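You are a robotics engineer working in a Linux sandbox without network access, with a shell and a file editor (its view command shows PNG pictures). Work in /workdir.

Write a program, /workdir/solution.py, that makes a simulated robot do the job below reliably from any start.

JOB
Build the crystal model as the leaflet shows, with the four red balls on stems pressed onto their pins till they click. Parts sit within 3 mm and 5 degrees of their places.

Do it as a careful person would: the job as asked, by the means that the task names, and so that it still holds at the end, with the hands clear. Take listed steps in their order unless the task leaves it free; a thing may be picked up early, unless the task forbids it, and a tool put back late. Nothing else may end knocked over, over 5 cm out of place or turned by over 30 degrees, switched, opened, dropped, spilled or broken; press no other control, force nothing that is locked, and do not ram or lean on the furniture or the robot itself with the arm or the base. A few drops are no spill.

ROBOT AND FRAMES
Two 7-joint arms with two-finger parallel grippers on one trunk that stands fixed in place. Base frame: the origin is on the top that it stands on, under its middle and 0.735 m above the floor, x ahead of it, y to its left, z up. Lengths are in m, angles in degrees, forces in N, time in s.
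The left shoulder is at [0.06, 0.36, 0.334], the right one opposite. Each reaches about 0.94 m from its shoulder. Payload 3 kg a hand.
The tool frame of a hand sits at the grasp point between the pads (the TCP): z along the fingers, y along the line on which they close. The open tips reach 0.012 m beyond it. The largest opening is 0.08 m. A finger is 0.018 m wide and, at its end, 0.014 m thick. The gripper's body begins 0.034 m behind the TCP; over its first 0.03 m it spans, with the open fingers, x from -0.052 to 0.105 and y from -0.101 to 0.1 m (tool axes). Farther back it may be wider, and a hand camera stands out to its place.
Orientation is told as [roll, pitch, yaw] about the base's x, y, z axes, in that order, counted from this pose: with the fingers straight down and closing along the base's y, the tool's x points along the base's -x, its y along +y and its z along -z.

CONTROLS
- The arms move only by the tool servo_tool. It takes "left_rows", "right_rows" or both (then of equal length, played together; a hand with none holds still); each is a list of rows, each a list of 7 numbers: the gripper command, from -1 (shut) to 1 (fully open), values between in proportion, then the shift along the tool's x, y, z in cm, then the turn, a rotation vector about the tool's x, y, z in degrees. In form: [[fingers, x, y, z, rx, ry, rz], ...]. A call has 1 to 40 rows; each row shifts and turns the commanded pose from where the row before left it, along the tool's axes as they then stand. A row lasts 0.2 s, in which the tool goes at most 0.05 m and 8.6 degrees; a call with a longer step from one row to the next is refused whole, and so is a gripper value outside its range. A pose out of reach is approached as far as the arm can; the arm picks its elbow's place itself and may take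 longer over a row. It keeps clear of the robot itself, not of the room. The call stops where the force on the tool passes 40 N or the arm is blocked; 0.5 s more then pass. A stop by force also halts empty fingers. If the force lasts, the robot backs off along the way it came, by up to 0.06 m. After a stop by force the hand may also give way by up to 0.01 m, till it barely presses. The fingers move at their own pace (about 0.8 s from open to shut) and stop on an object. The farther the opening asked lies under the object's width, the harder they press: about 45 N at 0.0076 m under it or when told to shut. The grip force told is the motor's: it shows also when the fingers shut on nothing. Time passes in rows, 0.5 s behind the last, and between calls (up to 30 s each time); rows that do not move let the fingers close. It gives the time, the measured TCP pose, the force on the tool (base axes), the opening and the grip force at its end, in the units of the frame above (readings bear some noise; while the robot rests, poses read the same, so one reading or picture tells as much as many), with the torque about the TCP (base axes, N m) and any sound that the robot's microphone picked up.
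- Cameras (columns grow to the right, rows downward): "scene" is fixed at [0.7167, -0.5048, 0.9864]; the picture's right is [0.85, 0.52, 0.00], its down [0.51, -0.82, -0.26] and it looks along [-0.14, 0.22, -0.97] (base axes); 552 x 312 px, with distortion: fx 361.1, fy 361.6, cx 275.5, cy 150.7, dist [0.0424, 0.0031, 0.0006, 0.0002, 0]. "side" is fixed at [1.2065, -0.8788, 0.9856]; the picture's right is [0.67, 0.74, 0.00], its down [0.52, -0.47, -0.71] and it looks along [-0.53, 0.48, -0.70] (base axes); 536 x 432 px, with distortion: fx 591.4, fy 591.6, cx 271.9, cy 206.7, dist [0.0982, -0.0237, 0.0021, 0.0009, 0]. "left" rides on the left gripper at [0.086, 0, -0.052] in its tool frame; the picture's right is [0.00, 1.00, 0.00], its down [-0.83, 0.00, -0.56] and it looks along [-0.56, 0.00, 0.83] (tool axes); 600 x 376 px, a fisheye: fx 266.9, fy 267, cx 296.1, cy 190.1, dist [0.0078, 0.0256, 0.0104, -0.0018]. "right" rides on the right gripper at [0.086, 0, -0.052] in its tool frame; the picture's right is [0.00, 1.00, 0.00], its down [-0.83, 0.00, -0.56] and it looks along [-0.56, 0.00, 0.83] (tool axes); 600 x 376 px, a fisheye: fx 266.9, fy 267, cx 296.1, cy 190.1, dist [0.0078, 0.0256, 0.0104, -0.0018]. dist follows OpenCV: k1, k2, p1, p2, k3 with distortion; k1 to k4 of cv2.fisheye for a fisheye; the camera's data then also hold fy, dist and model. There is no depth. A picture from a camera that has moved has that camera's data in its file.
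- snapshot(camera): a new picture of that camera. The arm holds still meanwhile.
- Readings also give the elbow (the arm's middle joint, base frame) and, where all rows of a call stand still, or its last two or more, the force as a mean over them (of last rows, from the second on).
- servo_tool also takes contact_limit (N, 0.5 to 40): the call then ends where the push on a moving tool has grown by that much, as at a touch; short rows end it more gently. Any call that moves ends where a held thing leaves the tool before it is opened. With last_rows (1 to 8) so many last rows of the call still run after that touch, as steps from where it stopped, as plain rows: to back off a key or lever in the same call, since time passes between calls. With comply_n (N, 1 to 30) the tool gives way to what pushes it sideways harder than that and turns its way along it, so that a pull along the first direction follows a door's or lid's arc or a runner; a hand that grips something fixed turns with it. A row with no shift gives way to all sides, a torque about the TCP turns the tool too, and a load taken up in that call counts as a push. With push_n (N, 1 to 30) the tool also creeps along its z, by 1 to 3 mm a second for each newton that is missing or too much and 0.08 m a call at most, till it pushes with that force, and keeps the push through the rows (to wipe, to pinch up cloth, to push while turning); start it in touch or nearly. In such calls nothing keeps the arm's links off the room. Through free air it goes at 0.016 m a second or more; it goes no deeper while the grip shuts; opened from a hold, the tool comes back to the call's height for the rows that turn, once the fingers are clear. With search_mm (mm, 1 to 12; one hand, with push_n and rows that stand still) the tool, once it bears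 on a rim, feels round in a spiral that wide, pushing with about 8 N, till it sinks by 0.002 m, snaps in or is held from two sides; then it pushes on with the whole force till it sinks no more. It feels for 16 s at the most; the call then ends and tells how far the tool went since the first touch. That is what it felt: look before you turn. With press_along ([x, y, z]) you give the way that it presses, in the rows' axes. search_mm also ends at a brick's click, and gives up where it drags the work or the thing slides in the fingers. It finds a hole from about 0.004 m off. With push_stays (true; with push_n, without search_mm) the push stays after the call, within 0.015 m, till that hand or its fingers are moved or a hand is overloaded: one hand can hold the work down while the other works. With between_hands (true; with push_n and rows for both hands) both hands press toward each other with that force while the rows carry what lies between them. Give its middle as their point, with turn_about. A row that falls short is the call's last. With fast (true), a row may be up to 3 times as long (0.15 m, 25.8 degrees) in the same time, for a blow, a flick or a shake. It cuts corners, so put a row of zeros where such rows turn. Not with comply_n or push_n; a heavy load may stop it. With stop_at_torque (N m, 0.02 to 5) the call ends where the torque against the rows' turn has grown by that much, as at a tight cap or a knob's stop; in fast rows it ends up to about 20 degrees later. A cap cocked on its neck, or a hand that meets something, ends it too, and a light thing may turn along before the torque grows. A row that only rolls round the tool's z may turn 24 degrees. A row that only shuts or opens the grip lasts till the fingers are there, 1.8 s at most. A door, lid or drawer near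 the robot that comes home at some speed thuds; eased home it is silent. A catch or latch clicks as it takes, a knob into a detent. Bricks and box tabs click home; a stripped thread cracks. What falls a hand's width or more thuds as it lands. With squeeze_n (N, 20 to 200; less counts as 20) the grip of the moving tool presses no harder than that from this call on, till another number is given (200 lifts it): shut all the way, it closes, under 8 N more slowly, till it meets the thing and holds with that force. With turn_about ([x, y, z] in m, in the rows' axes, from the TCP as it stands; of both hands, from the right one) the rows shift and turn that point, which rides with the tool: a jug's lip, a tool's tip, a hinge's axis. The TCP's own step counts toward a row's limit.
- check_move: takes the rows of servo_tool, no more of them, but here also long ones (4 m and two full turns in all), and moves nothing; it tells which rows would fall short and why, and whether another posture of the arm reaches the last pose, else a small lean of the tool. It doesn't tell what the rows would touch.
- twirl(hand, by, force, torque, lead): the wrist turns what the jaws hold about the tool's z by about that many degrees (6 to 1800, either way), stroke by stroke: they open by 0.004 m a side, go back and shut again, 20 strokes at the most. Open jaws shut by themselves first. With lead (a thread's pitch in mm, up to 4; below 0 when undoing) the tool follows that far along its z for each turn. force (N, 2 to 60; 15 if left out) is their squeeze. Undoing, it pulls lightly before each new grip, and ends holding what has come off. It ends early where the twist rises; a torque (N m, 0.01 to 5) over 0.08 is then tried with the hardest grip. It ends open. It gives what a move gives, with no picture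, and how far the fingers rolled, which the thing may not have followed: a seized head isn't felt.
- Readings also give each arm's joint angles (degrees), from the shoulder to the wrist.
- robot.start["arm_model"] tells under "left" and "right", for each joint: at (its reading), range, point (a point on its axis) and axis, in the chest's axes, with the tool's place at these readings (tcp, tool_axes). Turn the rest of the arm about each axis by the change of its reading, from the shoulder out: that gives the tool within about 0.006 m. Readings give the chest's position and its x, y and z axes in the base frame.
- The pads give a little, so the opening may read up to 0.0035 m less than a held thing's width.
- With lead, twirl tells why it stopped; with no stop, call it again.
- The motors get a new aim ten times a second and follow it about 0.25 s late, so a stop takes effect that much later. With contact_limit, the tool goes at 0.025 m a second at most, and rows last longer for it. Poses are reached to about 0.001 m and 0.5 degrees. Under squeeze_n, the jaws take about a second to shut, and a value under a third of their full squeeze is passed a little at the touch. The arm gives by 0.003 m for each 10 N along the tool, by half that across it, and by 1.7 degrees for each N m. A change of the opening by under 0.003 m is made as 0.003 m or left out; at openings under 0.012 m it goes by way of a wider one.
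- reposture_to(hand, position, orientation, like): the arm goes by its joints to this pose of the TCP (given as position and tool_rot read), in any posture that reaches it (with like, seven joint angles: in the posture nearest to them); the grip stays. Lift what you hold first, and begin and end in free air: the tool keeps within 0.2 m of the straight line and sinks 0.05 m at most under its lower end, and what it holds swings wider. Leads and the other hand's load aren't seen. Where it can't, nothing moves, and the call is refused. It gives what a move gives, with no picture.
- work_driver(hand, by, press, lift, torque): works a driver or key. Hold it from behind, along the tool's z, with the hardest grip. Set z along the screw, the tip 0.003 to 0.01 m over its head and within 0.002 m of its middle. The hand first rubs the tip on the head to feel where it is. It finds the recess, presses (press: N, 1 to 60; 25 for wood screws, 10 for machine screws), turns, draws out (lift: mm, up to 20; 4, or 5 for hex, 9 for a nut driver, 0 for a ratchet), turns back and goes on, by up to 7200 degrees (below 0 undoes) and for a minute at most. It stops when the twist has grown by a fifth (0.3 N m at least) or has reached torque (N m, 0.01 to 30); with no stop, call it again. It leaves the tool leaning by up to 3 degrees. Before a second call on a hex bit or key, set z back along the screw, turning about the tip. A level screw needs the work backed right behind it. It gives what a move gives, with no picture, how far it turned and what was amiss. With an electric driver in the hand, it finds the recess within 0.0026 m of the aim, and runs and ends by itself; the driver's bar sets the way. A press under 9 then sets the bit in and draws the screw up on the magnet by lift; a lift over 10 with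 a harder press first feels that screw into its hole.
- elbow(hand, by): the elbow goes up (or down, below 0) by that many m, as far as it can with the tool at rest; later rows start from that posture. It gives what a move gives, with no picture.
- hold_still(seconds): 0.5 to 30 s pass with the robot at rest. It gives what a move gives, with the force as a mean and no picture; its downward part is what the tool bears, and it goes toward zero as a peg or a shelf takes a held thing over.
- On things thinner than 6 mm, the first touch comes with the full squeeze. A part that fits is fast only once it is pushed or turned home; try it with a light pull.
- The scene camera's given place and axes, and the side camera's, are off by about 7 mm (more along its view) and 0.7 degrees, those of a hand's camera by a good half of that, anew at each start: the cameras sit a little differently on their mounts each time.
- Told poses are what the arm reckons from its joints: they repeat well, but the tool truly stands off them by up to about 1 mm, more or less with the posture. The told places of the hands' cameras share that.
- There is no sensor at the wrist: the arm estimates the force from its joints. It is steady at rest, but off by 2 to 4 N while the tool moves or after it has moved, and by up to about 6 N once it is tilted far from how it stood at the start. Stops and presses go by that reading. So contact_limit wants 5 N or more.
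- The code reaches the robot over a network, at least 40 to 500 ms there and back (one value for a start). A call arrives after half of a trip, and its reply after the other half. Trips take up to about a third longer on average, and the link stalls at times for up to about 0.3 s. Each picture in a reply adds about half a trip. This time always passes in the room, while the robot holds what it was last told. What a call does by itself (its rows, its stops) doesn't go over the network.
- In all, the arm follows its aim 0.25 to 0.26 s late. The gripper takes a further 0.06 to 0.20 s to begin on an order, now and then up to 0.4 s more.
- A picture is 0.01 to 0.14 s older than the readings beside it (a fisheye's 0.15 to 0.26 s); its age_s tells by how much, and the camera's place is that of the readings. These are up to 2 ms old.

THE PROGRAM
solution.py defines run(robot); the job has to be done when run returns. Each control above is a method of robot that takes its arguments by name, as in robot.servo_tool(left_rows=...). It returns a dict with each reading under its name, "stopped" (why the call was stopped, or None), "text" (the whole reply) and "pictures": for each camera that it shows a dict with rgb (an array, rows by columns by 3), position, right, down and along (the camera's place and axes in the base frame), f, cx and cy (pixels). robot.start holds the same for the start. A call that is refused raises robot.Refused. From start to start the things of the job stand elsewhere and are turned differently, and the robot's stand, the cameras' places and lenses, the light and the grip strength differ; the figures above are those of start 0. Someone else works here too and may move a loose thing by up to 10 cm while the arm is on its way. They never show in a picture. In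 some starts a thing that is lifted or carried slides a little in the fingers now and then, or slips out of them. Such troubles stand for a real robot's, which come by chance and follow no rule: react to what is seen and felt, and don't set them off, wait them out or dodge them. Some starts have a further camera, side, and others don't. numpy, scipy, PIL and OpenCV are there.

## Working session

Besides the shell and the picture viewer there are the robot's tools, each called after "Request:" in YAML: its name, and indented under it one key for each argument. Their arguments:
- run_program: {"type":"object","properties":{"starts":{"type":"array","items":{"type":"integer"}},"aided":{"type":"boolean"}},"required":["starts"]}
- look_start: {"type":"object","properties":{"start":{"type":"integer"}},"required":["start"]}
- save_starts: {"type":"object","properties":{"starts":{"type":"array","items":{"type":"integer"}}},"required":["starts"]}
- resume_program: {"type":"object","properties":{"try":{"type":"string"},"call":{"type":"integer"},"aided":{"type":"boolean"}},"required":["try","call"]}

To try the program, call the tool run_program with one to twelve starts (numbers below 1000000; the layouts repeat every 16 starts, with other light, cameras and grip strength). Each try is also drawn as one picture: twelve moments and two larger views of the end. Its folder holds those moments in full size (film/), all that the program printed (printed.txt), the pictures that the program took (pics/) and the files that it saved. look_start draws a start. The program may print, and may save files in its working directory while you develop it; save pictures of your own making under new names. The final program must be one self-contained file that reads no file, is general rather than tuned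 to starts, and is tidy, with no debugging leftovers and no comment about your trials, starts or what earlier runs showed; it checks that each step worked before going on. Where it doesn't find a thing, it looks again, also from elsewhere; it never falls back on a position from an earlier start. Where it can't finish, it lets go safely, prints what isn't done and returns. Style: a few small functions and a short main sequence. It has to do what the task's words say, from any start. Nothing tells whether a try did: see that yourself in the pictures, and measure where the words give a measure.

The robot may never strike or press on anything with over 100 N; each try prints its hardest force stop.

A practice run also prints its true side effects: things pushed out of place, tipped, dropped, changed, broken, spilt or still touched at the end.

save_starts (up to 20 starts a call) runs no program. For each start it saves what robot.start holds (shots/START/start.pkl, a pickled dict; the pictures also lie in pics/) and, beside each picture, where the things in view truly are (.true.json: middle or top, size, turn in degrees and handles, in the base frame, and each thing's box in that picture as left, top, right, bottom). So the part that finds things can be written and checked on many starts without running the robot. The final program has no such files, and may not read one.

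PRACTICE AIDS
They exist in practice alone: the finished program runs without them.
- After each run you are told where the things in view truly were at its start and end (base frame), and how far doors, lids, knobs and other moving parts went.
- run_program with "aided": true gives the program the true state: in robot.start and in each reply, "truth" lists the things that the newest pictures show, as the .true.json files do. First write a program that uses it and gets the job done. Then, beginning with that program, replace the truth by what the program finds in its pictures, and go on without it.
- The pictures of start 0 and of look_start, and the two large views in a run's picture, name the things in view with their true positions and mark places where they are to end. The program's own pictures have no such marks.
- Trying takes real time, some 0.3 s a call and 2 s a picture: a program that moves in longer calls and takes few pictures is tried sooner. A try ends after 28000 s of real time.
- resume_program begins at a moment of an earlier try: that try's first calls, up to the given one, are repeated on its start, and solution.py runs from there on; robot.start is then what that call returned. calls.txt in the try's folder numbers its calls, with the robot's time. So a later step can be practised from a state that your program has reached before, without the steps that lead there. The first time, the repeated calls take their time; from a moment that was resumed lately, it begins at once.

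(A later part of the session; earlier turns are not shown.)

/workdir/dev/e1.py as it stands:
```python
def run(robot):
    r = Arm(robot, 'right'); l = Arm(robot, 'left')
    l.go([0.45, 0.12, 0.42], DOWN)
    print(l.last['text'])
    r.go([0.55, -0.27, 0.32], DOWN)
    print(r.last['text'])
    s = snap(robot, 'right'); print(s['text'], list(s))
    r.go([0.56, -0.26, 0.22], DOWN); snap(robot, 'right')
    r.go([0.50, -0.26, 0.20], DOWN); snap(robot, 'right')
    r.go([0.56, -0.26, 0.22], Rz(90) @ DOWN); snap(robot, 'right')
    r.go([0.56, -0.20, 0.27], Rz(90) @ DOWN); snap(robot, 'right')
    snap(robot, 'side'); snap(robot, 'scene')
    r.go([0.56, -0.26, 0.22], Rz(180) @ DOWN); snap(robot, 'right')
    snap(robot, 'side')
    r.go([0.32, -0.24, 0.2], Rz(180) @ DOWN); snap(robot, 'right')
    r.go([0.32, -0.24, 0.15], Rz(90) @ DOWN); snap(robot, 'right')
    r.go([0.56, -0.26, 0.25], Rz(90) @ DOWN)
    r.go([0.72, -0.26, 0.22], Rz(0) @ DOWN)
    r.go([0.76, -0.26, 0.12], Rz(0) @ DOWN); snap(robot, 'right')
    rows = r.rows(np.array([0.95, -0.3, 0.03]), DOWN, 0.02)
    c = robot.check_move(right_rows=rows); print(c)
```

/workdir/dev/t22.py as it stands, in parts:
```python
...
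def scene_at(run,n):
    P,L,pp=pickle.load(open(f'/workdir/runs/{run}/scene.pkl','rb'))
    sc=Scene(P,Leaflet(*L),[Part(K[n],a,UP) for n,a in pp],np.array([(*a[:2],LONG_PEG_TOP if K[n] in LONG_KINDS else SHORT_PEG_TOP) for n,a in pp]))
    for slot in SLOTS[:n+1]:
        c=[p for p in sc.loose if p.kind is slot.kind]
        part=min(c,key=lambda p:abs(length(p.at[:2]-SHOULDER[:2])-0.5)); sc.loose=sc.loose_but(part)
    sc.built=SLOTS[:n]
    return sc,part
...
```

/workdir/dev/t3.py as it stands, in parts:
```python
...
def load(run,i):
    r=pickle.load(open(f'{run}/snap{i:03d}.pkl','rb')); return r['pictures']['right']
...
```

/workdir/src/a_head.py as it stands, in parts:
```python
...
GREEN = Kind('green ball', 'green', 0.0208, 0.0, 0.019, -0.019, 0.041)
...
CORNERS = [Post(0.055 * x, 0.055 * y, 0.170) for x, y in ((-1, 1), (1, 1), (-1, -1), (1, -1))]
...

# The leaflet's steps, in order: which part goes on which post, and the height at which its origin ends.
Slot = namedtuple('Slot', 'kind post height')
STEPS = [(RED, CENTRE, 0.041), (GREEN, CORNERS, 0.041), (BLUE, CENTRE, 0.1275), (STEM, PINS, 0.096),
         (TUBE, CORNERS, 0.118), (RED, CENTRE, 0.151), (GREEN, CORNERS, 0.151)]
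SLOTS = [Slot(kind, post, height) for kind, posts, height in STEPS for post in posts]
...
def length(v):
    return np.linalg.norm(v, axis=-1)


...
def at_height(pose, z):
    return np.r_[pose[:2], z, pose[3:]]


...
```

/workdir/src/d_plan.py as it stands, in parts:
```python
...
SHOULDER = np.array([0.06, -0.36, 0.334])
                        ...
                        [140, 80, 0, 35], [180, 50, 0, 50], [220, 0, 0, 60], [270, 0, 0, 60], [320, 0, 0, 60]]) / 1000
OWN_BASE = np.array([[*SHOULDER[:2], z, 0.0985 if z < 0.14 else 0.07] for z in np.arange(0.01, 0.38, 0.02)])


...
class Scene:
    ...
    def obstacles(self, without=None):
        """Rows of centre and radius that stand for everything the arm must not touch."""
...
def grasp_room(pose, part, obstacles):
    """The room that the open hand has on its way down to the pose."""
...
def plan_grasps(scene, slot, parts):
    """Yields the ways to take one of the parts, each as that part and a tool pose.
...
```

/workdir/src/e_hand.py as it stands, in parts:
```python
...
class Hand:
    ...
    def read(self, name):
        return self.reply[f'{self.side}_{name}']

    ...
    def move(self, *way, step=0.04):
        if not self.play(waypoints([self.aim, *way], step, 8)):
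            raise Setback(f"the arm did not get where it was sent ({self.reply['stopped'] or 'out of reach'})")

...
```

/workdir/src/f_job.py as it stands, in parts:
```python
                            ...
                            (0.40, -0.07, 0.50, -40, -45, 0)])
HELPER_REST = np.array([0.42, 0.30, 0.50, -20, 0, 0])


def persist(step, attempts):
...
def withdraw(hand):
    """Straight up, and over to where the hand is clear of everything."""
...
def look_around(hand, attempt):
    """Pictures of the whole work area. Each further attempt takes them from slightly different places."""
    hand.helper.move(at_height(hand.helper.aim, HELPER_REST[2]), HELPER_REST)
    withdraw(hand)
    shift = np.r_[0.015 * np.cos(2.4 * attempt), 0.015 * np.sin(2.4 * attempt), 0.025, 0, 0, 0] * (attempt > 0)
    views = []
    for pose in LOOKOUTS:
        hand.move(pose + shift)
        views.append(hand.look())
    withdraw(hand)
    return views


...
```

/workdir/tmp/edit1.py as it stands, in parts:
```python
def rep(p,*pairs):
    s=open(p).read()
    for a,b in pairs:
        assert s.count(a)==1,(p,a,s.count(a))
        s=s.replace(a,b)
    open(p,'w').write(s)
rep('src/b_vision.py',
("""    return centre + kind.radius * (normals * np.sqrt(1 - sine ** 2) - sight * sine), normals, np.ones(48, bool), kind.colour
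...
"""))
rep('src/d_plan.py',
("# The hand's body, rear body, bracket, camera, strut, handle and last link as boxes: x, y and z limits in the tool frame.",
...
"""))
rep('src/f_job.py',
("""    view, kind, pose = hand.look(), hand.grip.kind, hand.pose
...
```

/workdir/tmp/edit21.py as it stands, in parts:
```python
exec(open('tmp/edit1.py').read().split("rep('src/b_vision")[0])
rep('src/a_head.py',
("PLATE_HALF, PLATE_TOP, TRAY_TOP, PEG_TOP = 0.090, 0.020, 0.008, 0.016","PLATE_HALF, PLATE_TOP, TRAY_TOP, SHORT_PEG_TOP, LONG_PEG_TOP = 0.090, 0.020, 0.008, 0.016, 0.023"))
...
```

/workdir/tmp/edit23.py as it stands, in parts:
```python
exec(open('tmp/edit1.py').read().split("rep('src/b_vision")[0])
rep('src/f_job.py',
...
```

```bash
cd /workdir; grep -n -B12 -A14 'down to 109' runs/024_start127/log.txt | cut -c1-200 | head -70; for r in 014 015 020 024; do echo $r $(grep -h 'down to' runs/${r}_*/log.txt | awk '$5==96 && $3>102' | wc -l) $(grep -l '! side' runs/${r}_*/log.txt | wc -l); done
```

```text
218-    grip [0.06 0.54 -0.14] axis [-0.00 0.0 -0.00] share 0.896 gap 29.4
219-      #30 grip
220-  setting 3.43 -0.0467 0.096
221-    grip [0.25 1.1 -0.22] axis [0.00 0.00 0.00] share 0.771 gap 29
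222-      #31 grip
223-    plate [-0.47 0.12] 0.12 share 0.856
224-    miss [-0.39 0.04 -0.94] [0.08 -0.20 0.13]
225-    grip [0.54 1.2 -0.17] axis [0.0 0.0 0.0] share 0.896 gap 29
226-      #32 grip
227-    plate [0.18 0.10] -0.0354 share 0.909
228-    miss [-0.08 -0.72 0.88] [0.01 0.10 -0.06]
229-    move [605.6 -239.9 96.5] [-0.05 49.8 0.06] miss [0.48 -0.08 12.4] [-0.01 -0.10 0.06] stopped in row 4 (right hand): the force on the tool changed None [1.3 1.1 -0.50] [14.6 51.3 -7.3 74.9 11.8
230:    down to 109 of 96 [1.3 1.1 -0.50]
231-    grip [0.60 1.3 -0.41] axis [0.0 0.0 0.0] share 0.854 gap 29
232-      #33 grip
233-    plate [0.32 0.04] -0.00478 share 0.873
234-    miss [-1.8 0.06 0.47] [0.01 0.10 -0.06]
235-    move [604.3 -239.9 96.3] [-0.05 49.8 0.06] miss [0.21 -0.06 12.7] [-0.01 -0.10 0.06] stopped in row 4 (right hand): the force on the tool changed None [1.6 0.50 0.80] [14.6 51.0 -7.2 75.5 11.7
236-    down to 110 of 96 [1.6 0.50 0.80]
237-  ! side [-1.9 2.5 1.1] axis [1.9 2.6 2.2] share 0.58
238-      #34 side
239-      #35 side
240-      #36 side
241-    elbow [13.2 3.2] [0.10 0.28] 1.3
242-  setting 5.23 0.033 0.096
243-    grip [0.39 0.92 -0.25] axis [0.0 0.0 0.0] share 0.771 gap 29
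244-      #37 grip
014 4 2
015 2 1
020 0 1
024 6 4
```

```bash
cd /workdir; awk '/^== 13/,/^== 14/' runs/024_start135/log.txt | cut -c1-260; awk '/^== 13/,/^== 14/' runs/024_start133/log.txt | cut -c1-260; for s in 014_start55 015_start71 020_start119; do echo $s;  awk '/^== 13/,/^== 14/' runs/$s/log.txt | cut -c1-260 | head -9; done
```

```text
== 13 spacer tube Post(x=0.055, y=-0.055, tip=0.17) t 620
  plan spacer tube [168.2 -321.7 66.0] [19.5 55.0 0.0] short 3.01 cost 17.1 room 4.82 
    elbow [5.6 0.90] [1.9 0.41] 0.9
    short: row 3, 4 (row 3: the arm would meet the robot's body; short by 0.025 m and 0.0 degrees; another posture of the arm reaches the last pose)
  plan spacer tube [168.2 -321.7 66.0] [19.5 60.0 0.00] short 3.01 cost 17.3 room 5 
    drift [93.0 15.5]
  plan spacer tube [168.2 -321.7 66.0] [19.5 65.0 0.0] short 3.01 cost 17.4 room 5.3 
    move [399.4 -240.0 210.0] [19.5 65.0 0.0] miss [-228.1 -81.1 -79.6] [-0.05 -4.9 0.05] None None [3.5 1.4 0.30] [-83.8 19.1 95.3 166.0 -16.1 79.4 16.2]
  ! setback: Setback the arm did not get where it was sent (out of reach)
    elbow [115.6 28.1] [0.60 0.04] 4.3
    elbow [68.1 35.5] [27.3 6.5] 3.9
    elbow [27.3 6.5] [0.60 0.55] 1.7
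plate [549.3 -239.7] 0.0962 0.632
leaflet 530 [0.56 -0.09 0.0] [0.00 -0.87 0.50] -0.183 0.205 0.298
    filled 0.369
   green ball [864.5 -298.0 25.1] [-0.00 -0.01 1.00]
   green ball [866.9 -226.1 25.4] [-0.01 -0.00 1.00]
   green ball [939.6 -228.3 24.6] [-0.02 0.01 1.00]
   green ball [936.7 -300.4 25.0] [-0.02 -0.00 1.00]
   green ball [955.5 -302.5 13.1] [-0.64 -0.01 0.77]
     red 1.25 0.173
   red ball [796.8 -151.7 20.2] [0.01 -0.01 1.00]
   tube [169.0 -322.0 80.0] [1.5] 0.703
   tube [430.0 -47.0 80.0] [1.1] 0.27
  ! survey 13 6 False
  plan spacer tube [168.5 -321.6 66.0] [19.5 55.0 0.0] short 3.01 cost 16.6 room 5.11 
    elbow [7.2 1.5] [2.9 0.90] 1.1
    drift [46.7 6.8]
    hover [-0.33 -0.64 -0.00] share 0.725 q [-23.8 -10.4 46.7 169.4 7.2 73.4 -6.7]
      #45 hover
    move [171.0 -321.2 101.5] [19.5 55.0 0.0] miss [0.24 0.93 26.0] [-0.07 0.00 0.11] None None [2.8 1.1 1.8] [-23.8 -10.5 46.7 169.4 7.2 73.5 -6.7]
  ! setback: Setback the arm did not get where it was sent (out of reach)
    elbow [33.9 8.3] [1.6 0.18] 1.8
    elbow [68.6 38.5] [27.5 6.6] 3.9
    elbow [27.5 6.6] [0.80 0.21] 1.8
plate [549.5 -239.8] 0.105 0.619
leaflet 529 [0.56 -0.09 0.0] [0.00 -0.87 0.50] -0.195 0.211 0.294
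    filled 0.384
   green ball [939.0 -228.4 25.2] [-0.01 -0.01 1.00]
   green ball [864.4 -298.1 25.2] [-0.01 -0.01 1.00]
   green ball [866.5 -226.2 25.9] [0.00 -0.00 1.00]
   green ball [936.7 -300.4 25.1] [-0.02 -0.01 1.00]
     red 1.21 0.171
   red ball [796.9 -151.7 20.3] [-0.01 -0.01 1.00]
   tube [169.0 -322.0 80.0] [1.6] 0.672
  ! survey 13 6 False
  plan spacer tube [167.8 -321.9 66.0] [19.5 55.0 0.00] short 6.01 cost 18 room 7.31 
    elbow [7.2 1.5] [0.20 0.35] 1
    drift [0.60 0.51]
    hover [0.08 0.67 0.00] share 0.675 q [18.8 -7.5 0.60 169.3 0.40 73.1 -0.20]
      #46 hover
    shut [3.1 -0.41 4.8] [4.5 0.10 1.7] drift [0.80 0.43]
    grip [3.2 -0.02 5.9] axis [-0.01 -0.07 -0.01] share 0.625 gap 12.7
      #47 grip
  setting 1.33 0.105 0.118
    grip [2.2 -0.02 5.8] axis [-0.00 0.05 -0.01] share 0.6 gap 12.7
      #48 grip
    plate [0.15 0.50] -0.0644 share 0.96
    miss [-0.73 -0.14 -11.8] [0.09 -0.18 -0.08]
    down to 119 of 118 [2.4 1.7 0.20]
    filled 0.825
== 14 red ball Post(x=0.0, y=0.0, tip=0.1645) t 790
== 13 spacer tube Post(x=0.055, y=-0.055, tip=0.17) t 623
  plan spacer tube [169.2 -360.5 66.0] [-0.25 70.0 0.0] short 6.01 cost 26.2 room 3.13 
    short: row 3, 4 (row 3: the arm would meet the robot's body; short by 0.021 m and 0.0 degrees; no clear posture reaches the last pose from here; it does with
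  plan spacer tube [169.2 -360.5 66.0] [-0.25 55.0 0.0] short 9.02 cost 27.7 room 5.13 
    drift [1.4 0.20]
    hover [0.19 0.41 -0.00] share 0.75 q [1.1 -7.3 -1.4 169.5 0.0 73.0 0.40]
      #44 hover
    shut [4.1 -0.40 8.1] [1.4 1.0 0.30] drift [1.2 0.67]
  ! slid [-1.3 0.08 -4.8] 0.575 0.8
    grip [0.96 0.06 11.9] axis [0.01 -0.11 0.02] share 0.8 gap 12.9
      #45 grip
  setting 1.29 0.101 0.118
    grip [1.4 0.02 11.2] axis [-0.00 0.56 -0.00] share 0.725 gap 12.9
      #46 grip
    plate [0.18 -0.33] -0.0453 share 0.96
    miss [0.29 -0.42 -13.5] [0.35 -0.45 0.02]
    down to 119 of 118 [-0.70 -2.9 1.7]
    filled 0.784
== 14 red ball Post(x=0.0, y=0.0, tip=0.1645) t 663
014_start55
== 13 spacer tube Post(x=0.055, y=-0.055, tip=0.17) t 590
  plan spacer tube [168.7 -321.1 66.0] [15.2 70.0 0.00] short 2.73 cost 19.1 room 4.68 [0.00 0.00 1.00]
    short: row 3, 4 (row 3: the arm would meet the robot's body; short by 0.018 m and 0.0 degrees; no clear posture reaches the last pose from here; it does with
  plan spacer tube [168.7 -321.1 66.0] [15.2 65.0 0.00] short 2.73 cost 19.3 room 4.16 [0.00 0.00 1.00]
    short: row 3, 4 (row 3: the arm would meet the robot's body; short by 0.021 m and 0.0 degrees; no clear posture reaches the last pose from here; it does with
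  plan spacer tube [168.7 -321.1 66.0] [15.2 60.0 0.00] short 2.73 cost 19.6 room 3.76 [0.00 0.00 1.00]
    short: row 3, 4 (row 3: the arm would meet the robot's body; short by 0.023 m and 0.0 degrees; no clear posture reaches the last pose from here; it does with
  plan spacer tube [168.7 -321.1 66.0] [15.2 65.0 0.00] short 5.46 cost 19.6 room 6.65 [0.00 0.00 1.00]
    drift [4.0 0.24]
015_start71
== 13 spacer tube Post(x=0.055, y=-0.055, tip=0.17) t 621
  plan spacer tube [167.1 -321.9 66.0] [19.6 55.0 0.0] short 6.01 cost 18.6 room 6.63 
    elbow [5.9 1.0] [2.1 0.46] 1.2
    drift [0.0 0.06]
    hover [0.27 0.94 -0.00] share 0.875 q [20.0 -7.3 0.0 169.4 0.10 72.9 0.20]
      #44 hover
    shut [2.8 -0.25 5.3] [0.70 0.40 2.9]
    grip [1.1 0.44 6.2] axis [0.07 0.03 0.10] share 0.625 gap 12.7
      #45 grip
020_start119
```

```bash
cd /workdir; grep -n check_move runs/024_start135/calls.txt | sed -n '14,19p' | cut -c1-400; grep -rl check_move dev/*.py; grep -h "short:" runs/0{14,15,16,20,21,24}_*/log.txt | cut -c1-130 | sort | uniq -c | sort -rn | head -30; grep -h " drift \[" runs/0{16,20,21,24}_*/log.txt | grep -v shut | tr -d '[]' | awk '$2>10 || $3>6' 
```

```text
307:307 593.8 s check_move
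325:325 625.8 s check_move
327:327 627.5 s check_move
358:358 695.8 s check_move
390:390 762.0 s check_move
407:407 796.0 s check_move
dev/e1.py
dev/e5.py
dev/h5.py
      2     short: row 3, 4 (row 3: the arm would meet the robot's body; short by 0.021 m and 0.0 degrees; no clear posture reaches the la
      1     short: row 3, 4 (row 3: the arm would meet the robot's body; short by 0.025 m and 0.0 degrees; another posture of the arm reac
      1     short: row 3, 4 (row 3: the arm would meet the robot's body; short by 0.023 m and 0.0 degrees; no clear posture reaches the la
      1     short: row 3, 4 (row 3: the arm would meet the robot's body; short by 0.018 m and 0.0 degrees; no clear posture reaches the la
    drift 71.4 15.1
    drift 15.1 0.67
    drift 12.8 3.6
    drift 11.8 3.0
    drift 10.3 2.4
    drift 11.8 3.5
    drift 10.1 2.3
    drift 93.0 15.5
    drift 46.7 6.8
```

```bash
cd /workdir; grep -n -B3 -A6 check_move dev/e1.py dev/e5.py | head -80; grep -rh -i -m3 "check" runs/00[2-5]*/printed.txt | cut -c1-900 | head; grep -l "drift \[71" runs/*/log.txt; python3 - <<'E'
import pickle
s=pickle.load(open('/workdir/shots/136/start.pkl','rb'))
print(s['arm_model']['right'])
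E
```

```text
dev/e1.py-18-    r.go([0.72, -0.26, 0.22], Rz(0) @ DOWN)
dev/e1.py-19-    r.go([0.76, -0.26, 0.12], Rz(0) @ DOWN); snap(robot, 'right')
dev/e1.py-20-    rows = r.rows(np.array([0.95, -0.3, 0.03]), DOWN, 0.02)
dev/e1.py:21:    c = robot.check_move(right_rows=rows); print(c)
--
dev/e5.py-33-        if s.side=='right': print('go',s.aim.round(3).tolist(),'err',(e[:3]*1000).round(1),e[3:].round(1),'q',s.reply['right_joint angles'],'F',s.reply['right_ft_force'],posture(s.aim),'n',len(rows),'dt',round(s.reply['t']-t0,1),s.reply['stopped'] or '',[ (k,v) for k,v in s.reply.items() if 'short' in k])
dev/e5.py-34-        if np.linalg.norm(e[:3])>0.002: s.aim=s.pose()
dev/e5.py-35-    def check(s,*way):
dev/e5.py:36:        r=s.robot.check_move(**{s.side+'_rows':s.rows(way,0.3,40)}); return r.get('right hand would fall short')
dev/e5.py-37-    def elbow(s,by):
dev/e5.py-38-        t0=s.reply['t']
dev/e5.py-39-        try: s.reply=s.robot.elbow(hand='right',by=by)
dev/e5.py-40-        except s.robot.Refused as e: print('refused',e); return
dev/e5.py-41-        e=s.pose()-s.aim
dev/e5.py-42-        print('elbow',by,'err',(e[:3]*1000).round(1),e[3:].round(1),'q',s.reply['right_joint angles'],s.reply['right_elbow'],'dt',round(s.reply['t']-t0,1),s.reply['stopped'])
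runs/016_start103/log.txt
{'at': [-24.39, -27.05, 4.52, 159.48, 2.79, 47.56, -22.26], 'range': [[-164.0, 164.0], [-99.0, 99.0], [-164.0, 164.0], [6.0, 174.0], [-164.0, 164.0], [-33.0, 179.0], [-209.0, 119.0]], 'point': [[0.06, -0.36, 0.0], [0.06, -0.36, 0.0], [-0.0709, -0.3007, 0.2815], [-0.0015, -0.325, 0.3189], [0.3137, -0.4496, 0.1204], [0.3137, -0.4496, 0.1204], [0.3951, -0.4829, 0.0134]], 'axis': [[0.0, 0.0, 1.0], [0.4129, 0.9108, 0.0], [-0.4142, 0.1878, 0.8906], [0.3477, 0.9369, -0.0358], [0.6828, -0.2792, -0.6751], [0.3787, 0.9255, 0.0001], [-0.0004, 0.0003, -1.0]], 'slides': [False, False, False, False, False, False, False], 'tcp': [0.3951, -0.4828, -0.0866], 'tool_axes': [[-1.0, -0.0001, 0.0004], [-0.0001, 1.0, 0.0003], [-0.0004, 0.0003, -1.0]]}
```

```bash
cd /workdir; grep -h "would\|'rows" runs/00[2-5]*/printed.txt | cut -c1-700 | head -5;  awk '/^== 13/,/^== 14/' runs/016_start103/log.txt | cut -c1-200 | head; for f in runs/0{11,14,15,16,20,24}_*/log.txt; do awk -v f=$(basename $(dirname $f)) '/^  plan/{p=$0; next} /short:/{if(p){print f,"SHORT",p}; p=""} /^    drift/{ if(p) print f,$2,$3,p; p=""}' $f; done | tr -d '[]' | awk '{for(i=1;i<=NF;i++) if($i ~ /^1[0-9][0-9]\.[0-9]$/ && $(i+1)<-200){d=sqrt(($i-60)^2+($(i+1)+360)^2); if(d<140) print int(d*10)/10,$0; break}}' | sort -n | cut -c1-150
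```

```text
{'stopped': None, 'text': 'right hand would fall short: row 7, 8, 9, 10, 11 (row 7: the arm is stretched; short by 0.019 m and 0.0 degrees; no clear posture reaches the last pose from here)', 'right hand would fall short': 'row 7, 8, 9, 10, 11 (row 7: the arm is stretched; short by 0.019 m and 0.0 degrees; no clear posture reaches the last pose from here)', 'truth': [{'name': 'strontium ball', 'centre': [0.689, -0.318, 0.027], 'size': [0.041, 0.041, 0.038], 'yaw': 2.0, 'tilt': 0, 'foot_top_z': [0.008, 0.046]}, {'name': 'spacer tube', 'centre': [0.209, -0.271, 0.044], 'size': [0.014, 0.014, 0.072], 'yaw': 5.0, 'tilt': 0, 'foot_top_z': [0.008, 0.08]}, {'name': 'strontium ball', 'centre': [0.68
== 13 spacer tube Post(x=0.055, y=-0.055, tip=0.17) t 717
  plan spacer tube [338.7 -273.5 14.9] [5.9 11.0 0.00] short 8.19 cost 29.4 room 4.27 [-0.98 -0.10 -0.16]
    elbow [10.6 3.4] [0.80 0.82] 1.1
    drift [1.0 1.2]
    hover [2.3 -0.07 0.00] share 0.375 q [16.1 -2.5 1.0 167.9 5.2 25.5 6.1]
      #48 hover
    shut [0.42 0.70 8.6] [0.70 -0.20 2.1]
    grip [0.57 0.30 8.7] axis [-0.12 0.08 0.33] share 0.56 gap 13
      #49 grip
  setting 3 -45 0.147
107.7 015_start69 1.9 0.09   plan spacer tube 167.7 -361.2 66.0 -0.65 65.0 0.0 short 9.02 cost 30.2 room 4.25 
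108.3 014_start53 2.2 0.65   plan spacer tube 168.3 -360.9 66.0 -1.8 70.0 -0.00 short 8.19 cost 32.3 room 3.55 0.00 0.00 1.00
108.5 016_start101 0.20 0.02   plan spacer tube 168.5 -359.8 66.0 0.13 70.0 -0.00 short 9.02 cost 30.1 room 5.37 
108.6 020_start117 2.0 0.35   plan spacer tube 168.6 -361.8 66.0 -0.93 55.0 0.0 short 9.02 cost 28.6 room 4.57 
108.7 015_start85 2.3 0.32   plan spacer tube 168.7 -360.7 66.0 -0.35 55.0 0.0 short 9.02 cost 28.6 room 4.62 
109.2 024_start133 1.4 0.20   plan spacer tube 169.2 -360.5 66.0 -0.25 55.0 0.0 short 9.02 cost 27.7 room 5.13 
109.2 024_start133 SHORT   plan spacer tube 169.2 -360.5 66.0 -0.25 70.0 0.0 short 6.01 cost 26.2 room 3.13 
113.6 015_start71 0.0 0.06   plan spacer tube 167.1 -321.9 66.0 19.6 55.0 0.0 short 6.01 cost 18.6 room 6.63 
114.3 024_start135 0.60 0.51   plan spacer tube 167.8 -321.9 66.0 19.5 55.0 0.00 short 6.01 cost 18 room 7.31 
114.6 011_start23 SHORT   plan spacer tube 168.2 -322.1 66.0 19.3 55.0 0.0 short 3.01 cost 17.3 room 4.69 35.8 4.7 110.8 40.6
114.6 011_start23 SHORT   plan spacer tube 168.2 -322.1 66.0 19.3 60.0 0.0 short 3.01 cost 17.5 room 4.88 54.8 4.9 123.8 34.7
114.6 011_start23 SHORT   plan spacer tube 168.2 -322.1 66.0 19.3 70.0 0.0 short 3.01 cost 17.7 room 5.57 91.5 5.6 103.9 23.6
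114.7 024_start135 93.0 15.5   plan spacer tube 168.2 -321.7 66.0 19.5 60.0 0.00 short 3.01 cost 17.3 room 5 
114.7 024_start135 SHORT   plan spacer tube 168.2 -321.7 66.0 19.5 55.0 0.0 short 3.01 cost 17.1 room 4.82 
115 024_start135 46.7 6.8   plan spacer tube 168.5 -321.6 66.0 19.5 55.0 0.0 short 3.01 cost 16.6 room 5.11 
115.2 016_start103 15.1 0.67   plan spacer tube 168.5 -321.0 66.0 19.8 60.0 0.0 short 3.01 cost 17.8 room 5.53 
115.2 016_start103 71.4 15.1   plan spacer tube 168.5 -321.0 66.0 19.8 55.0 0.0 short 3.01 cost 17.4 room 5.34 
115.4 014_start55 4.0 0.24   plan spacer tube 168.7 -321.1 66.0 15.2 65.0 0.00 short 5.46 cost 19.6 room 6.65 0.00 0.00 1.00
115.4 014_start55 SHORT   plan spacer tube 168.7 -321.1 66.0 15.2 60.0 0.00 short 2.73 cost 19.6 room 3.76 0.00 0.00 1.00
115.4 014_start55 SHORT   plan spacer tube 168.7 -321.1 66.0 15.2 65.0 0.00 short 2.73 cost 19.3 room 4.16 0.00 0.00 1.00
115.4 014_start55 SHORT   plan spacer tube 168.7 -321.1 66.0 15.2 70.0 0.00 short 2.73 cost 19.1 room 4.68 0.00 0.00 1.00
127.3 014_start50 5.3 1.4   plan spacer tube 186.9 -349.9 66.0 12.5 55.0 -0.00 short 0 cost 10.7 room 12.1 0.00 0.00 1.00
128.4 015_start66 2.5 1.1   plan spacer tube 188.1 -350.3 66.0 19.3 55.0 0.00 short 0 cost 10.7 room 10.1 
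128.5 024_start130 2.8 0.55   plan spacer tube 188.1 -349.1 66.0 19.9 55.0 0.00 short 0 cost 10.7 room 10.2 
128.7 020_start113 5.0 0.01   plan spacer tube 184.3 -326.3 66.0 30.2 55.0 0.00 short 0 cost 10.7 room 10.4 
129.2 014_start50 3.2 0.63   plan red ball on a stem 157.5 -275.1 82.0 41.1 50.0 0.0 short 0 cost 12.7 room 16.9 
129.4 015_start66 1.6 0.35   plan red ball on a stem 158.0 -275.4 82.0 40.8 50.0 0.0 short 0 cost 12.7 room 17.1 
130.5 014_start49 0.10 1.0   plan spacer tube 186.0 -325.7 66.0 11.7 50.0 0.00 short 0 cost 10.3 room 9.23 0.00 -0.00 1.00
130.6 015_start65 0.20 0.07   plan spacer tube 186.1 -325.8 66.0 15.2 50.0 0.0 short 0 cost 10.2 room 9.5 
130.7 024_start130 1.8 0.62   plan red ball on a stem 158.8 -274.3 82.0 40.9 50.0 0.0 short 0 cost 12.7 room 17.8 
133.9 015_start69 3.0 0.57   plan red ball on a stem 168.3 -281.1 82.0 51.1 50.0 0.00 short 0 cost 12.7 room 15.6 
134 020_start117 3.2 0.73   plan red ball on a stem 169.0 -281.9 82.0 50.6 50.0 0.00 short 0 cost 12.7 room 15.6 
134.8 014_start53 3.1 0.63   plan red ball on a stem 169.1 -280.8 82.0 51.0 50.0 0.0 short 0 cost 12.7 room 16.4 
135 015_start85 2.9 0.45   plan red ball on a stem 169.2 -280.6 82.0 51.0 50.0 -0.00 short 0 cost 12.7 room 16.5 
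135 016_start101 3.9 0.82   plan red ball on a stem 168.8 -280.0 82.0 51.3 50.0 -0.00 short 0 cost 12.7 room 16.6 
135.5 024_start133 4.4 1.1   plan red ball on a stem 169.9 -280.6 82.0 50.8 50.0 0.0 short 0 cost 12.7 room 17.1 
139.2 015_start74 1.7 0.28   plan spacer tube 169.4 -273.8 66.0 38.2 50.0 0.0 short 0 cost 9.99 room 17.1 
139.4 020_start122 3.3 0.55   plan spacer tube 169.9 -274.1 66.0 38.0 50.0 0.0 short 0 cost 10 room 17.3 
139.6 016_start106 1.6 0.31   plan spacer tube 170.4 -274.4 66.0 37.8 50.0 -0.00 short 0 cost 10 room 17.5 
139.9 015_start58 1.5 0.23   plan spacer tube 169.8 -273.2 66.0 38.3 50.0 0.0 short 0 cost 10 room 17.8 
```

```bash
cd /workdir; cp -r src old/src5; cat > tmp/edit40.py <<'E'
exec(open('tmp/edit1.py').read().split("rep('src/b_vision")[0])
rep('src/f_job.py',
("""    hand.helper.move(at_height(hand.helper.aim, HELPER_REST[2]), HELPER_REST)
    withdraw(hand)
    shift""","""    hand.helper.move(at_height(hand.helper.aim, max(hand.helper.aim[2], OVER_LEAFLET)), HELPER_REST)
    withdraw(hand)
    shift"""),
("""HELPER_REST = np.array([0.42, 0.30, 0.50, -20, 0, 0])
""","""HELPER_REST = np.array([0.42, 0.30, 0.50, -20, 0, 0])
OVER_LEAFLET = 0.35
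"""))
rep('src/a_head.py',
("""# The leaflet's steps, in order: which part goes on which post, and the height at which its origin ends.
""","""# The leaflet's steps, in order: which part goes on which post, and the height at which its origin ends.
# The top ball that stands in the forearm's way to the far tray goes on last.
"""),
("(GREEN, CORNERS, 0.151)]","(GREEN, CORNERS[::2] + CORNERS[::-2], 0.151)]"))
rep('src/d_plan.py',
("""OWN_BASE = np.array([[*SHOULDER[:2], z, 0.0985 if z < 0.14 else 0.07] for z in np.arange(0.01, 0.38, 0.02)])
""","""OWN_BASE = np.array([[SHOULDER[0], SHOULDER[1] + y, z, 0.0985 if z < 0.14 else 0.07]
                     for z in np.arange(0.01, 0.38, 0.02) for y in ((-0.009, 0, 0.009) if z < 0.14 else (0,))])
"""))
E
python3 tmp/edit40.py; cat > dev/t34.py <<'E'
exec(open('/workdir/dev/t22.py').read().split("if __name__")[0])
def one(run):
    sc,part=scene_at(run,13); sc.loose.append(part)
    out=[]
    for p,pose in itertools.islice(plan_grasps(sc,SLOTS[13],[part]),3):
        out.append('%s short %.0f room %.1f'%(pose[3:5].round(),1000*length(pose[:3]-p.at),1000*grasp_room(pose,p,sc.obstacles(p))))
    return run,(part.at*1000).round(1),out
if __name__=='__main__':
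    with mp.Pool() as p:
        for r in p.map(one,['014_start53','015_start69','015_start85','020_start117','024_start133','014_start55','015_start71','020_start119','024_start135','016_start103','020_start113','024_start130']): print(*r)
E
python3 dev/t34.py; cat src/c_find.py
```

```text
014_start53 [ 168.2 -360.7   66. ] ['[-0. 70.] short 9 room 4.1', '[-0. 65.] short 9 room 3.7', '[-0. 60.] short 9 room 3.4']
015_start69 [ 167.7 -361.2   66. ] ['[-1. 70.] short 9 room 3.6', '[-1. 65.] short 9 room 3.2', '[-1. 60.] short 11 room 4.9']
015_start85 [ 168.7 -360.7   66. ] ['[-0. 65.] short 9 room 4.2', '[-0. 70.] short 9 room 4.6', '[-0. 60.] short 9 room 3.9']
020_start117 [ 168.6 -361.8   66. ] ['[-1. 65.] short 9 room 4.1', '[-1. 70.] short 9 room 4.5', '[-1. 60.] short 9 room 3.8']
024_start133 [ 169.2 -360.5   66. ] ['[-0. 65.] short 9 room 4.8', '[-0. 55.] short 9 room 4.2', '[-0. 60.] short 9 room 4.4']
014_start55 [ 168.7 -321.1   66. ] ['[20. 55.] short 6 room 4.5', '[20. 65.] short 6 room 5.0', '[20. 60.] short 6 room 4.7']
015_start71 [ 167.1 -321.9   66. ] ['[20. 70.] short 6 room 3.7', '[20. 65.] short 6 room 3.3', '[20. 55.] short 9 room 5.7']
020_start119 [ 168.4 -321.6   66. ] ['[20. 55.] short 6 room 4.0', '[20. 65.] short 6 room 4.6', '[20. 60.] short 6 room 4.3']
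024_start135 [ 168.2 -321.7   66. ] ['[20. 65.] short 6 room 4.4', '[20. 55.] short 6 room 3.9', '[20. 70.] short 6 room 4.8']
016_start103 [ 168.5 -320.9   66. ] ['[20. 55.] short 6 room 4.4', '[20. 65.] short 6 room 4.9', '[20. 60.] short 6 room 4.6']
020_start113 [ 184.3 -326.3   66. ] ['[15. 55.] short 0 room 12.6', '[ 0. 55.] short 0 room 10.4', '[15. 60.] short 0 room 12.8']
024_start130 [ 188.4 -349.    66. ] ['[ 5. 55.] short 0 room 14.3', '[-10.  55.] short 0 room 9.6', '[ 5. 60.] short 0 room 14.4']
# ---------------------------------------------------------------- finding things

Leaflet = namedtuple('Leaflet', 'foot axes left right length')


def ball_sights(view, kind, least_share):
    """Centres of the balls of a kind that one picture shows, their distances judged by their size."""
    patches = ndimage.binary_fill_holes(view.mask(kind.colour)).astype(np.uint8)
    depth = cv2.distanceTransform(patches, cv2.DIST_L2, cv2.DIST_MASK_PRECISE)
    centres = []
    for row, column in np.argwhere((depth > 7) & (depth == ndimage.maximum_filter(depth, 15))):
        guess = view.eye + kind.radius * view.focal[0] / depth[row, column] * view.ray(np.array([column, row]))
        if -0.04 < guess[2] < 0.2 and all(length(guess - centre) > 0.015 for centre in centres):
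            centre, share = fit_ball(kind, guess, [view], (4, 2))
            if share > least_share:
                centres.append(centre)
    return centres


def gather(sights, within):
    """Groups of (view, point, ...) sights that agree on a place, the largest first."""
    groups = []
    while sights:
        group = max(([b for b in sights if length(a[1] - b[1]) < within] for a in sights), key=len)
        groups.append(group)
        sights = [a for a in sights if not any(a is b for b in group)]
    return [group for group in groups if len(group) > 1]


def calibrate(views):
    """The camera's true seat on the hand: the one for which all pictures agree about the standing balls."""
    sights = []
    for kind in (GREEN, RED, STEM):
        height = TRAY_TOP - kind.foot
        for view in views:
            for centre in ball_sights(view, kind, 0.85):
                ray = unit(centre - view.eye)
                if abs(centre[2] - height) < 0.02:
                    sights.append((view, view.eye + ray * (height - view.eye[2]) / ray[2], ray @ view.axes))
    groups = gather(sights, 0.025)
    if len(groups) < 5:
        raise Setback('too few balls are in sight to check the camera by')
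    start = np.r_[np.zeros(6), np.ravel([group[0][1] for group in groups])]
    spread = np.r_[[0.005] * 3, [0.01] * 3, [0.05, 0.05, 0.0004] * len(groups)]

    def errors(x):
        for view in views:
            view.seat(x[:6])
        misses = [(unit(place - view.eye) @ view.axes - ray) / 0.0015
                  for place, group in zip(x[6:].reshape(-1, 3), groups) for view, _, ray in group]
        return np.concatenate([*misses, (x - start) / spread])

    best = least_squares(errors, start, loss='soft_l1', x_scale=0.001).x
    log('calib', len(sights), len(groups), best[:3] * 1000, np.degrees(best[3:6]), np.median(length(errors(best)[:-len(best)].reshape(-1, 3))) * 1.5)  #DEV
    return best[:6]


def find_balls(views, kind):
    """Centres of all balls of a kind's colour and size that several pictures agree on."""
    centres = []
    for group in gather([(view, centre) for view in views for centre in ball_sights(view, kind, 0.45)], 0.015):
        centre, share = fit_ball(kind, np.median([c for _, c in group], axis=0), [view for view, _ in group], (4, 2))
        if share > 0.5 and centre[2] > 0.003 and all(length(centre - other) > 0.02 for other in centres):
            centres.append(centre)
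    return centres


def table_grid(height, cell):
    """Points on a level plane over the part of the table that the arm works on."""
    x, y = np.meshgrid(np.arange(0.05, 1.1, cell), np.arange(-0.6, 0.1, cell))
    return np.stack([x, y, np.full_like(x, height)], -1)


def seen_from_above(view, image, grid):
    """The image laid on the grid, and where that is seen steeply enough to be of use."""
    pixels = view.pixel(grid)
    return sample(image, pixels), view.shows(pixels) & (unit(view.eye - grid)[..., 2] > 0.65)


def looking_down_on(views, point):
    return [view for view in views if unit(view.eye - point)[2] > 0.65] or views


def find_plate(views):
    """The pose of the dark square plate."""
    cell = 0.003
    grid = table_grid(PLATE_TOP, cell)
    dark, count = np.zeros(grid.shape[:2]), np.full(grid.shape[:2], 1e-6)
    for view in views:
        red, seen = seen_from_above(view, view.rgb[..., 0], grid)
        dark += seen * (red < 0.62 * np.percentile(view.rgb[..., 0], 85))
        count += seen
    x, y = np.meshgrid(*[np.arange(-48, 49) * cell] * 2)
    guesses = []
    for angle in np.radians(np.arange(-44, 46, 2)):
        size = abs(on_plate((0, 0, -angle), x, y, 0.0)).max(-1)
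        inner, rim = size < PLATE_HALF, abs(size - PLATE_HALF - 0.007) < 0.007
        score = cv2.filter2D(dark / count, -1, inner / inner.sum() - rim / rim.sum())
        guesses.append((score.max(), *grid.reshape(-1, 3)[score.argmax(), :2], angle))
    plate, share = fit_plate(np.array(max(guesses)[1:]), views, (8, 4, 2))
    log('plate', plate[:2] * 1000, np.degrees(plate[2]), share)  #DEV
    if share < 0.3:
        raise Setback('the base plate is not in sight')
    return plate


def find_standing_tubes(views):
    """Upright tubes, by the dark bore in the white ring of their tops."""
    grid = table_grid(TRAY_TOP + TUBE.top - TUBE.foot, 0.001)
    ring = cv2.circle(np.zeros((13, 13), np.uint8), (6, 6), 5, 1)
    score = np.zeros(grid.shape[:2])
    for view in views:
        light, seen = seen_from_above(view, view.rgb.min(-1), grid)
        rim = cv2.erode(light, ring)
        score += seen * cv2.dilate(np.maximum(rim - light, 0) / (rim + 60), np.ones((3, 3)))
    score = cv2.GaussianBlur(score, (0, 0), 1)
    tubes = []
    for place in grid[(score > 0.7) & (score == ndimage.maximum_filter(score, 15))]:
        guess = Part(TUBE, place - TUBE.top * UP, UP)
        tube, share = fit_part(guess, looking_down_on(views, place), (0.002, 0.002, 1e-5), 1e-4, (3, 2))
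        log('   tube', place * 1000, score[length(grid - place) < 1e-6], share)  #DEV
        if share > 0.4:
            tubes.append(Part(TUBE, tube.at, UP))
    return tubes


def white_bars(views, height):
    """Yields a score and a tube for each level bar at that height that is whiter than both of its sides."""
    x, y = np.meshgrid(*[np.arange(-20, 21) * 0.002] * 2)
    grid = table_grid(height, 0.002)
    lights, seen = np.swapaxes([seen_from_above(view, view.rgb[..., 2], grid) for view in views], 0, 1)
    white = np.log((lights * seen).sum(0) / (seen.sum(0) + 1e-6) + 40)
    usable = ndimage.minimum_filter(seen.sum(0), 21) > 1
    for angle in np.radians(np.arange(0, 180, 6)):
        along, across, _ = np.moveaxis(on_plate((0, 0, -angle), x, y, 0.0), -1, 0)
        strips = [(abs(along - a) < 0.011) & (abs(across - b) < 0.002)
                  for a in (-0.024, 0, 0.024) for b in (0, -0.01, 0.01)]
        means = np.reshape([cv2.filter2D(white, -1, strip / strip.sum()) for strip in strips], (3, 3, *white.shape))
        score = np.tanh(5 * (means[:, 0] - means[:, 1:].max(1))).mean(0) * usable
        axis = on_plate((0, 0, angle), 1, 0, 0.0)
        for row, column in np.argwhere((score > 0.15) & (score == ndimage.maximum_filter(score, 21))):
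            yield score[row, column], Part(TUBE, grid[row, column] - (TUBE.top + TUBE.foot) / 2 * axis, axis)


def find_lying_tubes(views):
    """Tubes on their sides, on the table, a tray or its pegs. The clearest come first."""
    guesses = [bar for top in (0, TRAY_TOP, SHORT_PEG_TOP) for bar in white_bars(views, top + TUBE_RADIUS)]
    guesses.sort(key=lambda guess: -guess[0])
    fits = []
    while guesses and len(fits) < 16:
        score, guess = guesses[0]
        tube, share = fit_part(guess, looking_down_on(views, guess.at), 0.005, 0.1, (6, 4, 3, 2))
        fits.append((score + share, tube))
        log('   lying', score, tube.middle() * 1000, tube.axis, share)  #DEV
        guesses = [other for other in guesses if length(other[1].middle()[:2] - guess.middle()[:2]) > 0.02]
    return [tube for support, tube in sorted(fits, key=lambda fit: -fit[0]) if support > 1.12]


def standing_out(view, colour, points, flanks):
    """By how much the points show more of the colour than all of their flanks do."""
    image, pixels = view.rgb @ SHADES[colour], view.pixel(points)
    outside = sample(image, view.pixel(flanks)).max(0)
    return np.clip((sample(image, pixels) - outside) / (abs(outside) + 40), 0, 0.4), view.shows(pixels)


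def axis_scores(view, kind, centre, axes):
    """How well a picture supports each axis for the part with that ball: by its dark bore, or by its shaft."""
    sight = unit(view.eye - centre)
    facing, side = axes @ sight, unit(np.cross(axes, sight))
    if kind in (GREEN, RED):
        ends, across = centre + kind.top * np.sign(facing)[:, None] * axes, np.cross(axes, side)
        contrast, seen = standing_out(view, 'dark', ends + 0.0022 * np.array([side, -side, across, -across]),
                                      ends + 0.006 * around(sight, 4)[:, None])
        return (seen * (contrast - 0.08)).mean(0) * np.clip(6 * abs(facing) - 1.8, 0, 1)
    heights = np.linspace(-0.025, -0.07, 6) if kind is STEM else np.array([-0.038, -0.03, -0.022, 0.022, 0.03, 0.038])
    spine = centre + heights[:, None, None] * axes
    flanks = np.array([spine + 0.01 * side, spine - 0.01 * side])
    contrast, seen = standing_out(view, 'blue' if kind is BLUE else 'white', spine, flanks)
    return (seen * np.minimum(contrast, 0.2)).mean(0) * (abs(facing) < 0.9)


def find_axis(views, kind, centre):
    """The part with that ball, turned the way that the pictures support best, and that support."""
    axes = all_ways(3000)
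    if kind in (STEM, BLUE):
        axes = axes[centre[2] + (kind.foot - kind.centre) * (axes[:, 2] if kind is STEM else abs(axes[:, 2])) > 0]
    scores = sum(axis_scores(view, kind, centre, axes) for view in views)
    best = axes[scores.argmax()]
    axis = unit(axes[(scores >= scores.max() - 0.15 * abs(scores.max())) & (axes @ best > 0.85)].mean(0))
    return fit_part(Part(kind, centre - kind.centre * axis, axis), views, 0.001, 0.1, (4, 3, 2))[0], scores.max()


def shows_bore(view, part):
    """Whether the part's top is darker in its middle than on its rim."""
    rings = part.point(part.kind.top) + np.multiply.outer([0.002, 0.0055], around(part.axis, 8))
    middle, rim = sample(view.rgb.max(-1), view.pixel(rings))
    return np.median(middle) < 0.75 * np.percentile(rim, 25)


def find_held(view, guess, axes):
    """The held part, which may have slid down or turned in the fingers since the guess. The axes are the tool's."""
    leans = np.outer((0, -0.08, 0.08) if guess.kind is STEM else 0, np.cross(guess.axis, axes[:, 1]))
    fits = [fit_part(guess.displaced(-slide * UP, lean), [view], (0.002, 0.001, 0.002), 0.02, (8, 4, 2), axes)
            for slide in (0, 0.005, 0.010, 0.015) for lean in leans]
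    part, _ = max(fits, key=lambda fit: fit[1] + 0.3 * shows_bore(view, fit[0]) + 0.22 * (fit is fits[0]))
    global SHARE; SHARE = _  #DEV
    if part is not fits[0][0]: log('  ! slid', (part.at - guess.at) * 1000, fits[0][1], SHARE)  #DEV
    if part.kind not in LONG_KINDS and not shows_bore(view, part):
        turned, support = find_axis([view], part.kind, part.at)
        if support > 0.22:
            log('  ! turned', support)  #DEV
            part = turned if turned.axis @ (view.eye - part.at) > 0 else turned.flipped()
    return part


def find_lean(views, guess, cover):
    """The held part as another camera sees it, and the share of its outline that fits."""
    leans = np.vstack([np.zeros(3), 0.08 * around(guess.axis, 6), 0.18 * around(guess.axis, 8)])
    return max((fit_part(guess.displaced(0, lean), views, 0.004, 0.1, (8, 4, 3, 2), cover=cover) for lean in leans),
               key=lambda fit: fit[1])


def matched_points(views):
    """Points in the room, from features that successive pictures share."""
    sift, points = cv2.SIFT_create(), []
    features = [(view, *sift.detectAndCompute(view.picture['rgb'], None)) for view in views]
    for (first, spots, marks), (second, other_spots, other_marks) in zip(features, features[1:]):
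        for match, rival in cv2.BFMatcher().knnMatch(marks, other_marks, k=2):
            if match.distance < 0.8 * rival.distance:
                one = first.ray(np.array(spots[match.queryIdx].pt))
                two = second.ray(np.array(other_spots[match.trainIdx].pt))
                ways = np.array([one, -two, unit(np.cross(one, two))]).T
                distance, _, miss = np.linalg.lstsq(ways, second.eye - first.eye, rcond=None)[0]
                if distance > 0.12 and abs(miss) < 0.003 and one @ two < 0.99:
                    points.append(first.eye + distance * one)
    return np.reshape(points, (-1, 3))


def find_leaflet(views, plate):
    """The leaning card near the plate: a point on its foot, its axes (along, up its slope, normal) and its extent."""
    points = matched_points(views)
    points = points[(length(points[:, :2] - plate[:2]) < 0.45) & (abs(points[:, 2] - 0.16) < 0.15)]
    best, random = [], np.random.default_rng(0)
    for _ in range(2000 if len(points) > 15 else 0):
        a, b, c = points[random.choice(len(points), 3, replace=False)]
        normal = unit(np.cross(b - a, c - a))
        inliers = points[abs((points - a) @ normal) < 0.003]
        if 0.2 < abs(normal[2]) < 0.85 and len(inliers) > len(best):
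            best = inliers
    if len(best) < 15:
        raise Setback('the leaflet is not in sight')
    middle = best.mean(0)
    normal = np.linalg.svd(best - middle)[2][2]
    normal *= np.sign(normal[2])
    along = unit(np.cross(UP, normal))
    slope = np.cross(normal, along)
    foot = middle - slope * middle[2] / slope[2]
    axes = np.array([along, slope, normal])
    sideways, upward, _ = axes @ (best - foot).T
    log('leaflet', len(best), foot, normal, sideways.min(), sideways.max(), upward.max())  #DEV
    return Leaflet(foot, axes, sideways.min() - 0.03, sideways.max() + 0.03, upward.max() + 0.03)


def on_leaflet(leaflet, point):
    """Whether the point is on or behind the card, as its printed balls are."""
    sideways, _, out = leaflet.axes @ (point - leaflet.foot)
    return leaflet.left < sideways < leaflet.right and out < 0.005


def identify(views, kind, centre):
    """The part that a ball belongs to. One that stands on a level top is set exactly upright."""
    near = [view for view in views if length(view.eye - centre) < 0.45] or views
    long_kind = {RED: STEM, BLUE: BLUE}.get(kind)
    if long_kind and centre[2] > long_kind.centre - long_kind.foot - 0.003:
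        part = Part(long_kind, centre - long_kind.centre * UP, UP)
    else:
        part, support = find_axis(near, kind, centre)
        if kind is RED:
            stem, rival = find_axis(near, STEM, centre)
            log('     red', support, rival)  #DEV
            part = stem if rival > max(2 * support, 0.15) else part
        part = part.flipped() if part.axis[2] < 0 and part.kind is not STEM else part
    log('  ', part.kind.name, centre * 1000, part.axis)  #DEV
    for top in (0, TRAY_TOP):
        if part.axis[2] > 0.97 and abs(part.point(part.kind.foot)[2] - top) < 0.003:
            return Part(part.kind, np.r_[centre[:2], top - part.kind.foot], UP)
    return part


def find_parts(views, leaflet, built):
    """All loose parts in sight, standing or fallen."""
    parts = list(built)

    def lacking(kind):
        return sum(part.kind is kind for part in parts) < sum(slot.kind is kind for slot in SLOTS)

    def keep(candidates):
        for part in candidates:
            if lacking(part.kind) and not on_leaflet(leaflet, part.middle()) and not any(map(part.overlaps, parts)):
                parts.append(part)

    for kind in (GREEN, RED, BLUE):
        keep(identify(views, kind, centre) for centre in find_balls(views, kind) if not on_leaflet(leaflet, centre)
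             and all(length(centre - part.point(part.kind.centre)) > 0.012 for part in built))
    keep(find_standing_tubes(views))
    if lacking(TUBE):
        keep(find_lying_tubes(views))
    return parts[len(built):]
```

```bash
cd /workdir; sed -i 's/((-0.009, 0, 0.009) if z/((-0.006, 0.006) if z/' src/d_plan.py; python3 dev/t34.py
```

```text
014_start53 [ 168.2 -360.7   66. ] ['[-0. 65.] short 9 room 4.0', '[-0. 70.] short 9 room 4.3', '[-0. 60.] short 9 room 3.6']
015_start69 [ 167.7 -361.2   66. ] ['[-1. 70.] short 9 room 3.9', '[-1. 65.] short 9 room 3.5', '[-1. 60.] short 9 room 3.2']
015_start85 [ 168.7 -360.7   66. ] ['[-0. 65.] short 9 room 4.5', '[-0. 70.] short 9 room 4.9', '[-0. 60.] short 9 room 4.2']
020_start117 [ 168.6 -361.8   66. ] ['[-1. 65.] short 9 room 4.4', '[-1. 70.] short 9 room 4.7', '[-1. 60.] short 9 room 4.0']
024_start133 [ 169.2 -360.5   66. ] ['[-0. 65.] short 9 room 5.0', '[-0. 55.] short 9 room 4.4', '[-0. 60.] short 9 room 4.7']
014_start55 [ 168.7 -321.1   66. ] ['[20. 55.] short 6 room 5.7', '[20. 60.] short 6 room 6.0', '[20. 65.] short 6 room 6.3']
015_start71 [ 167.1 -321.9   66. ] ['[20. 65.] short 6 room 4.5', '[20. 55.] short 6 room 4.0', '[20. 70.] short 6 room 4.9']
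020_start119 [ 168.4 -321.6   66. ] ['[20. 55.] short 6 room 5.2', '[20. 60.] short 6 room 5.5', '[20. 65.] short 6 room 5.8']
024_start135 [ 168.2 -321.7   66. ] ['[20. 55.] short 6 room 5.1', '[20. 60.] short 6 room 5.3', '[20. 65.] short 6 room 5.6']
016_start103 [ 168.5 -320.9   66. ] ['[20. 55.] short 6 room 5.6', '[20. 60.] short 6 room 5.8', '[20. 65.] short 6 room 6.1']
020_start113 [ 184.3 -326.3   66. ] ['[15. 55.] short 0 room 13.6', '[ 0. 55.] short 0 room 10.4', '[15. 60.] short 0 room 13.7']
024_start130 [ 188.4 -349.    66. ] ['[ 5. 55.] short 0 room 14.7', '[-10.  55.] short 0 room 9.8', '[20. 55.] short 0 room 8.8']
```

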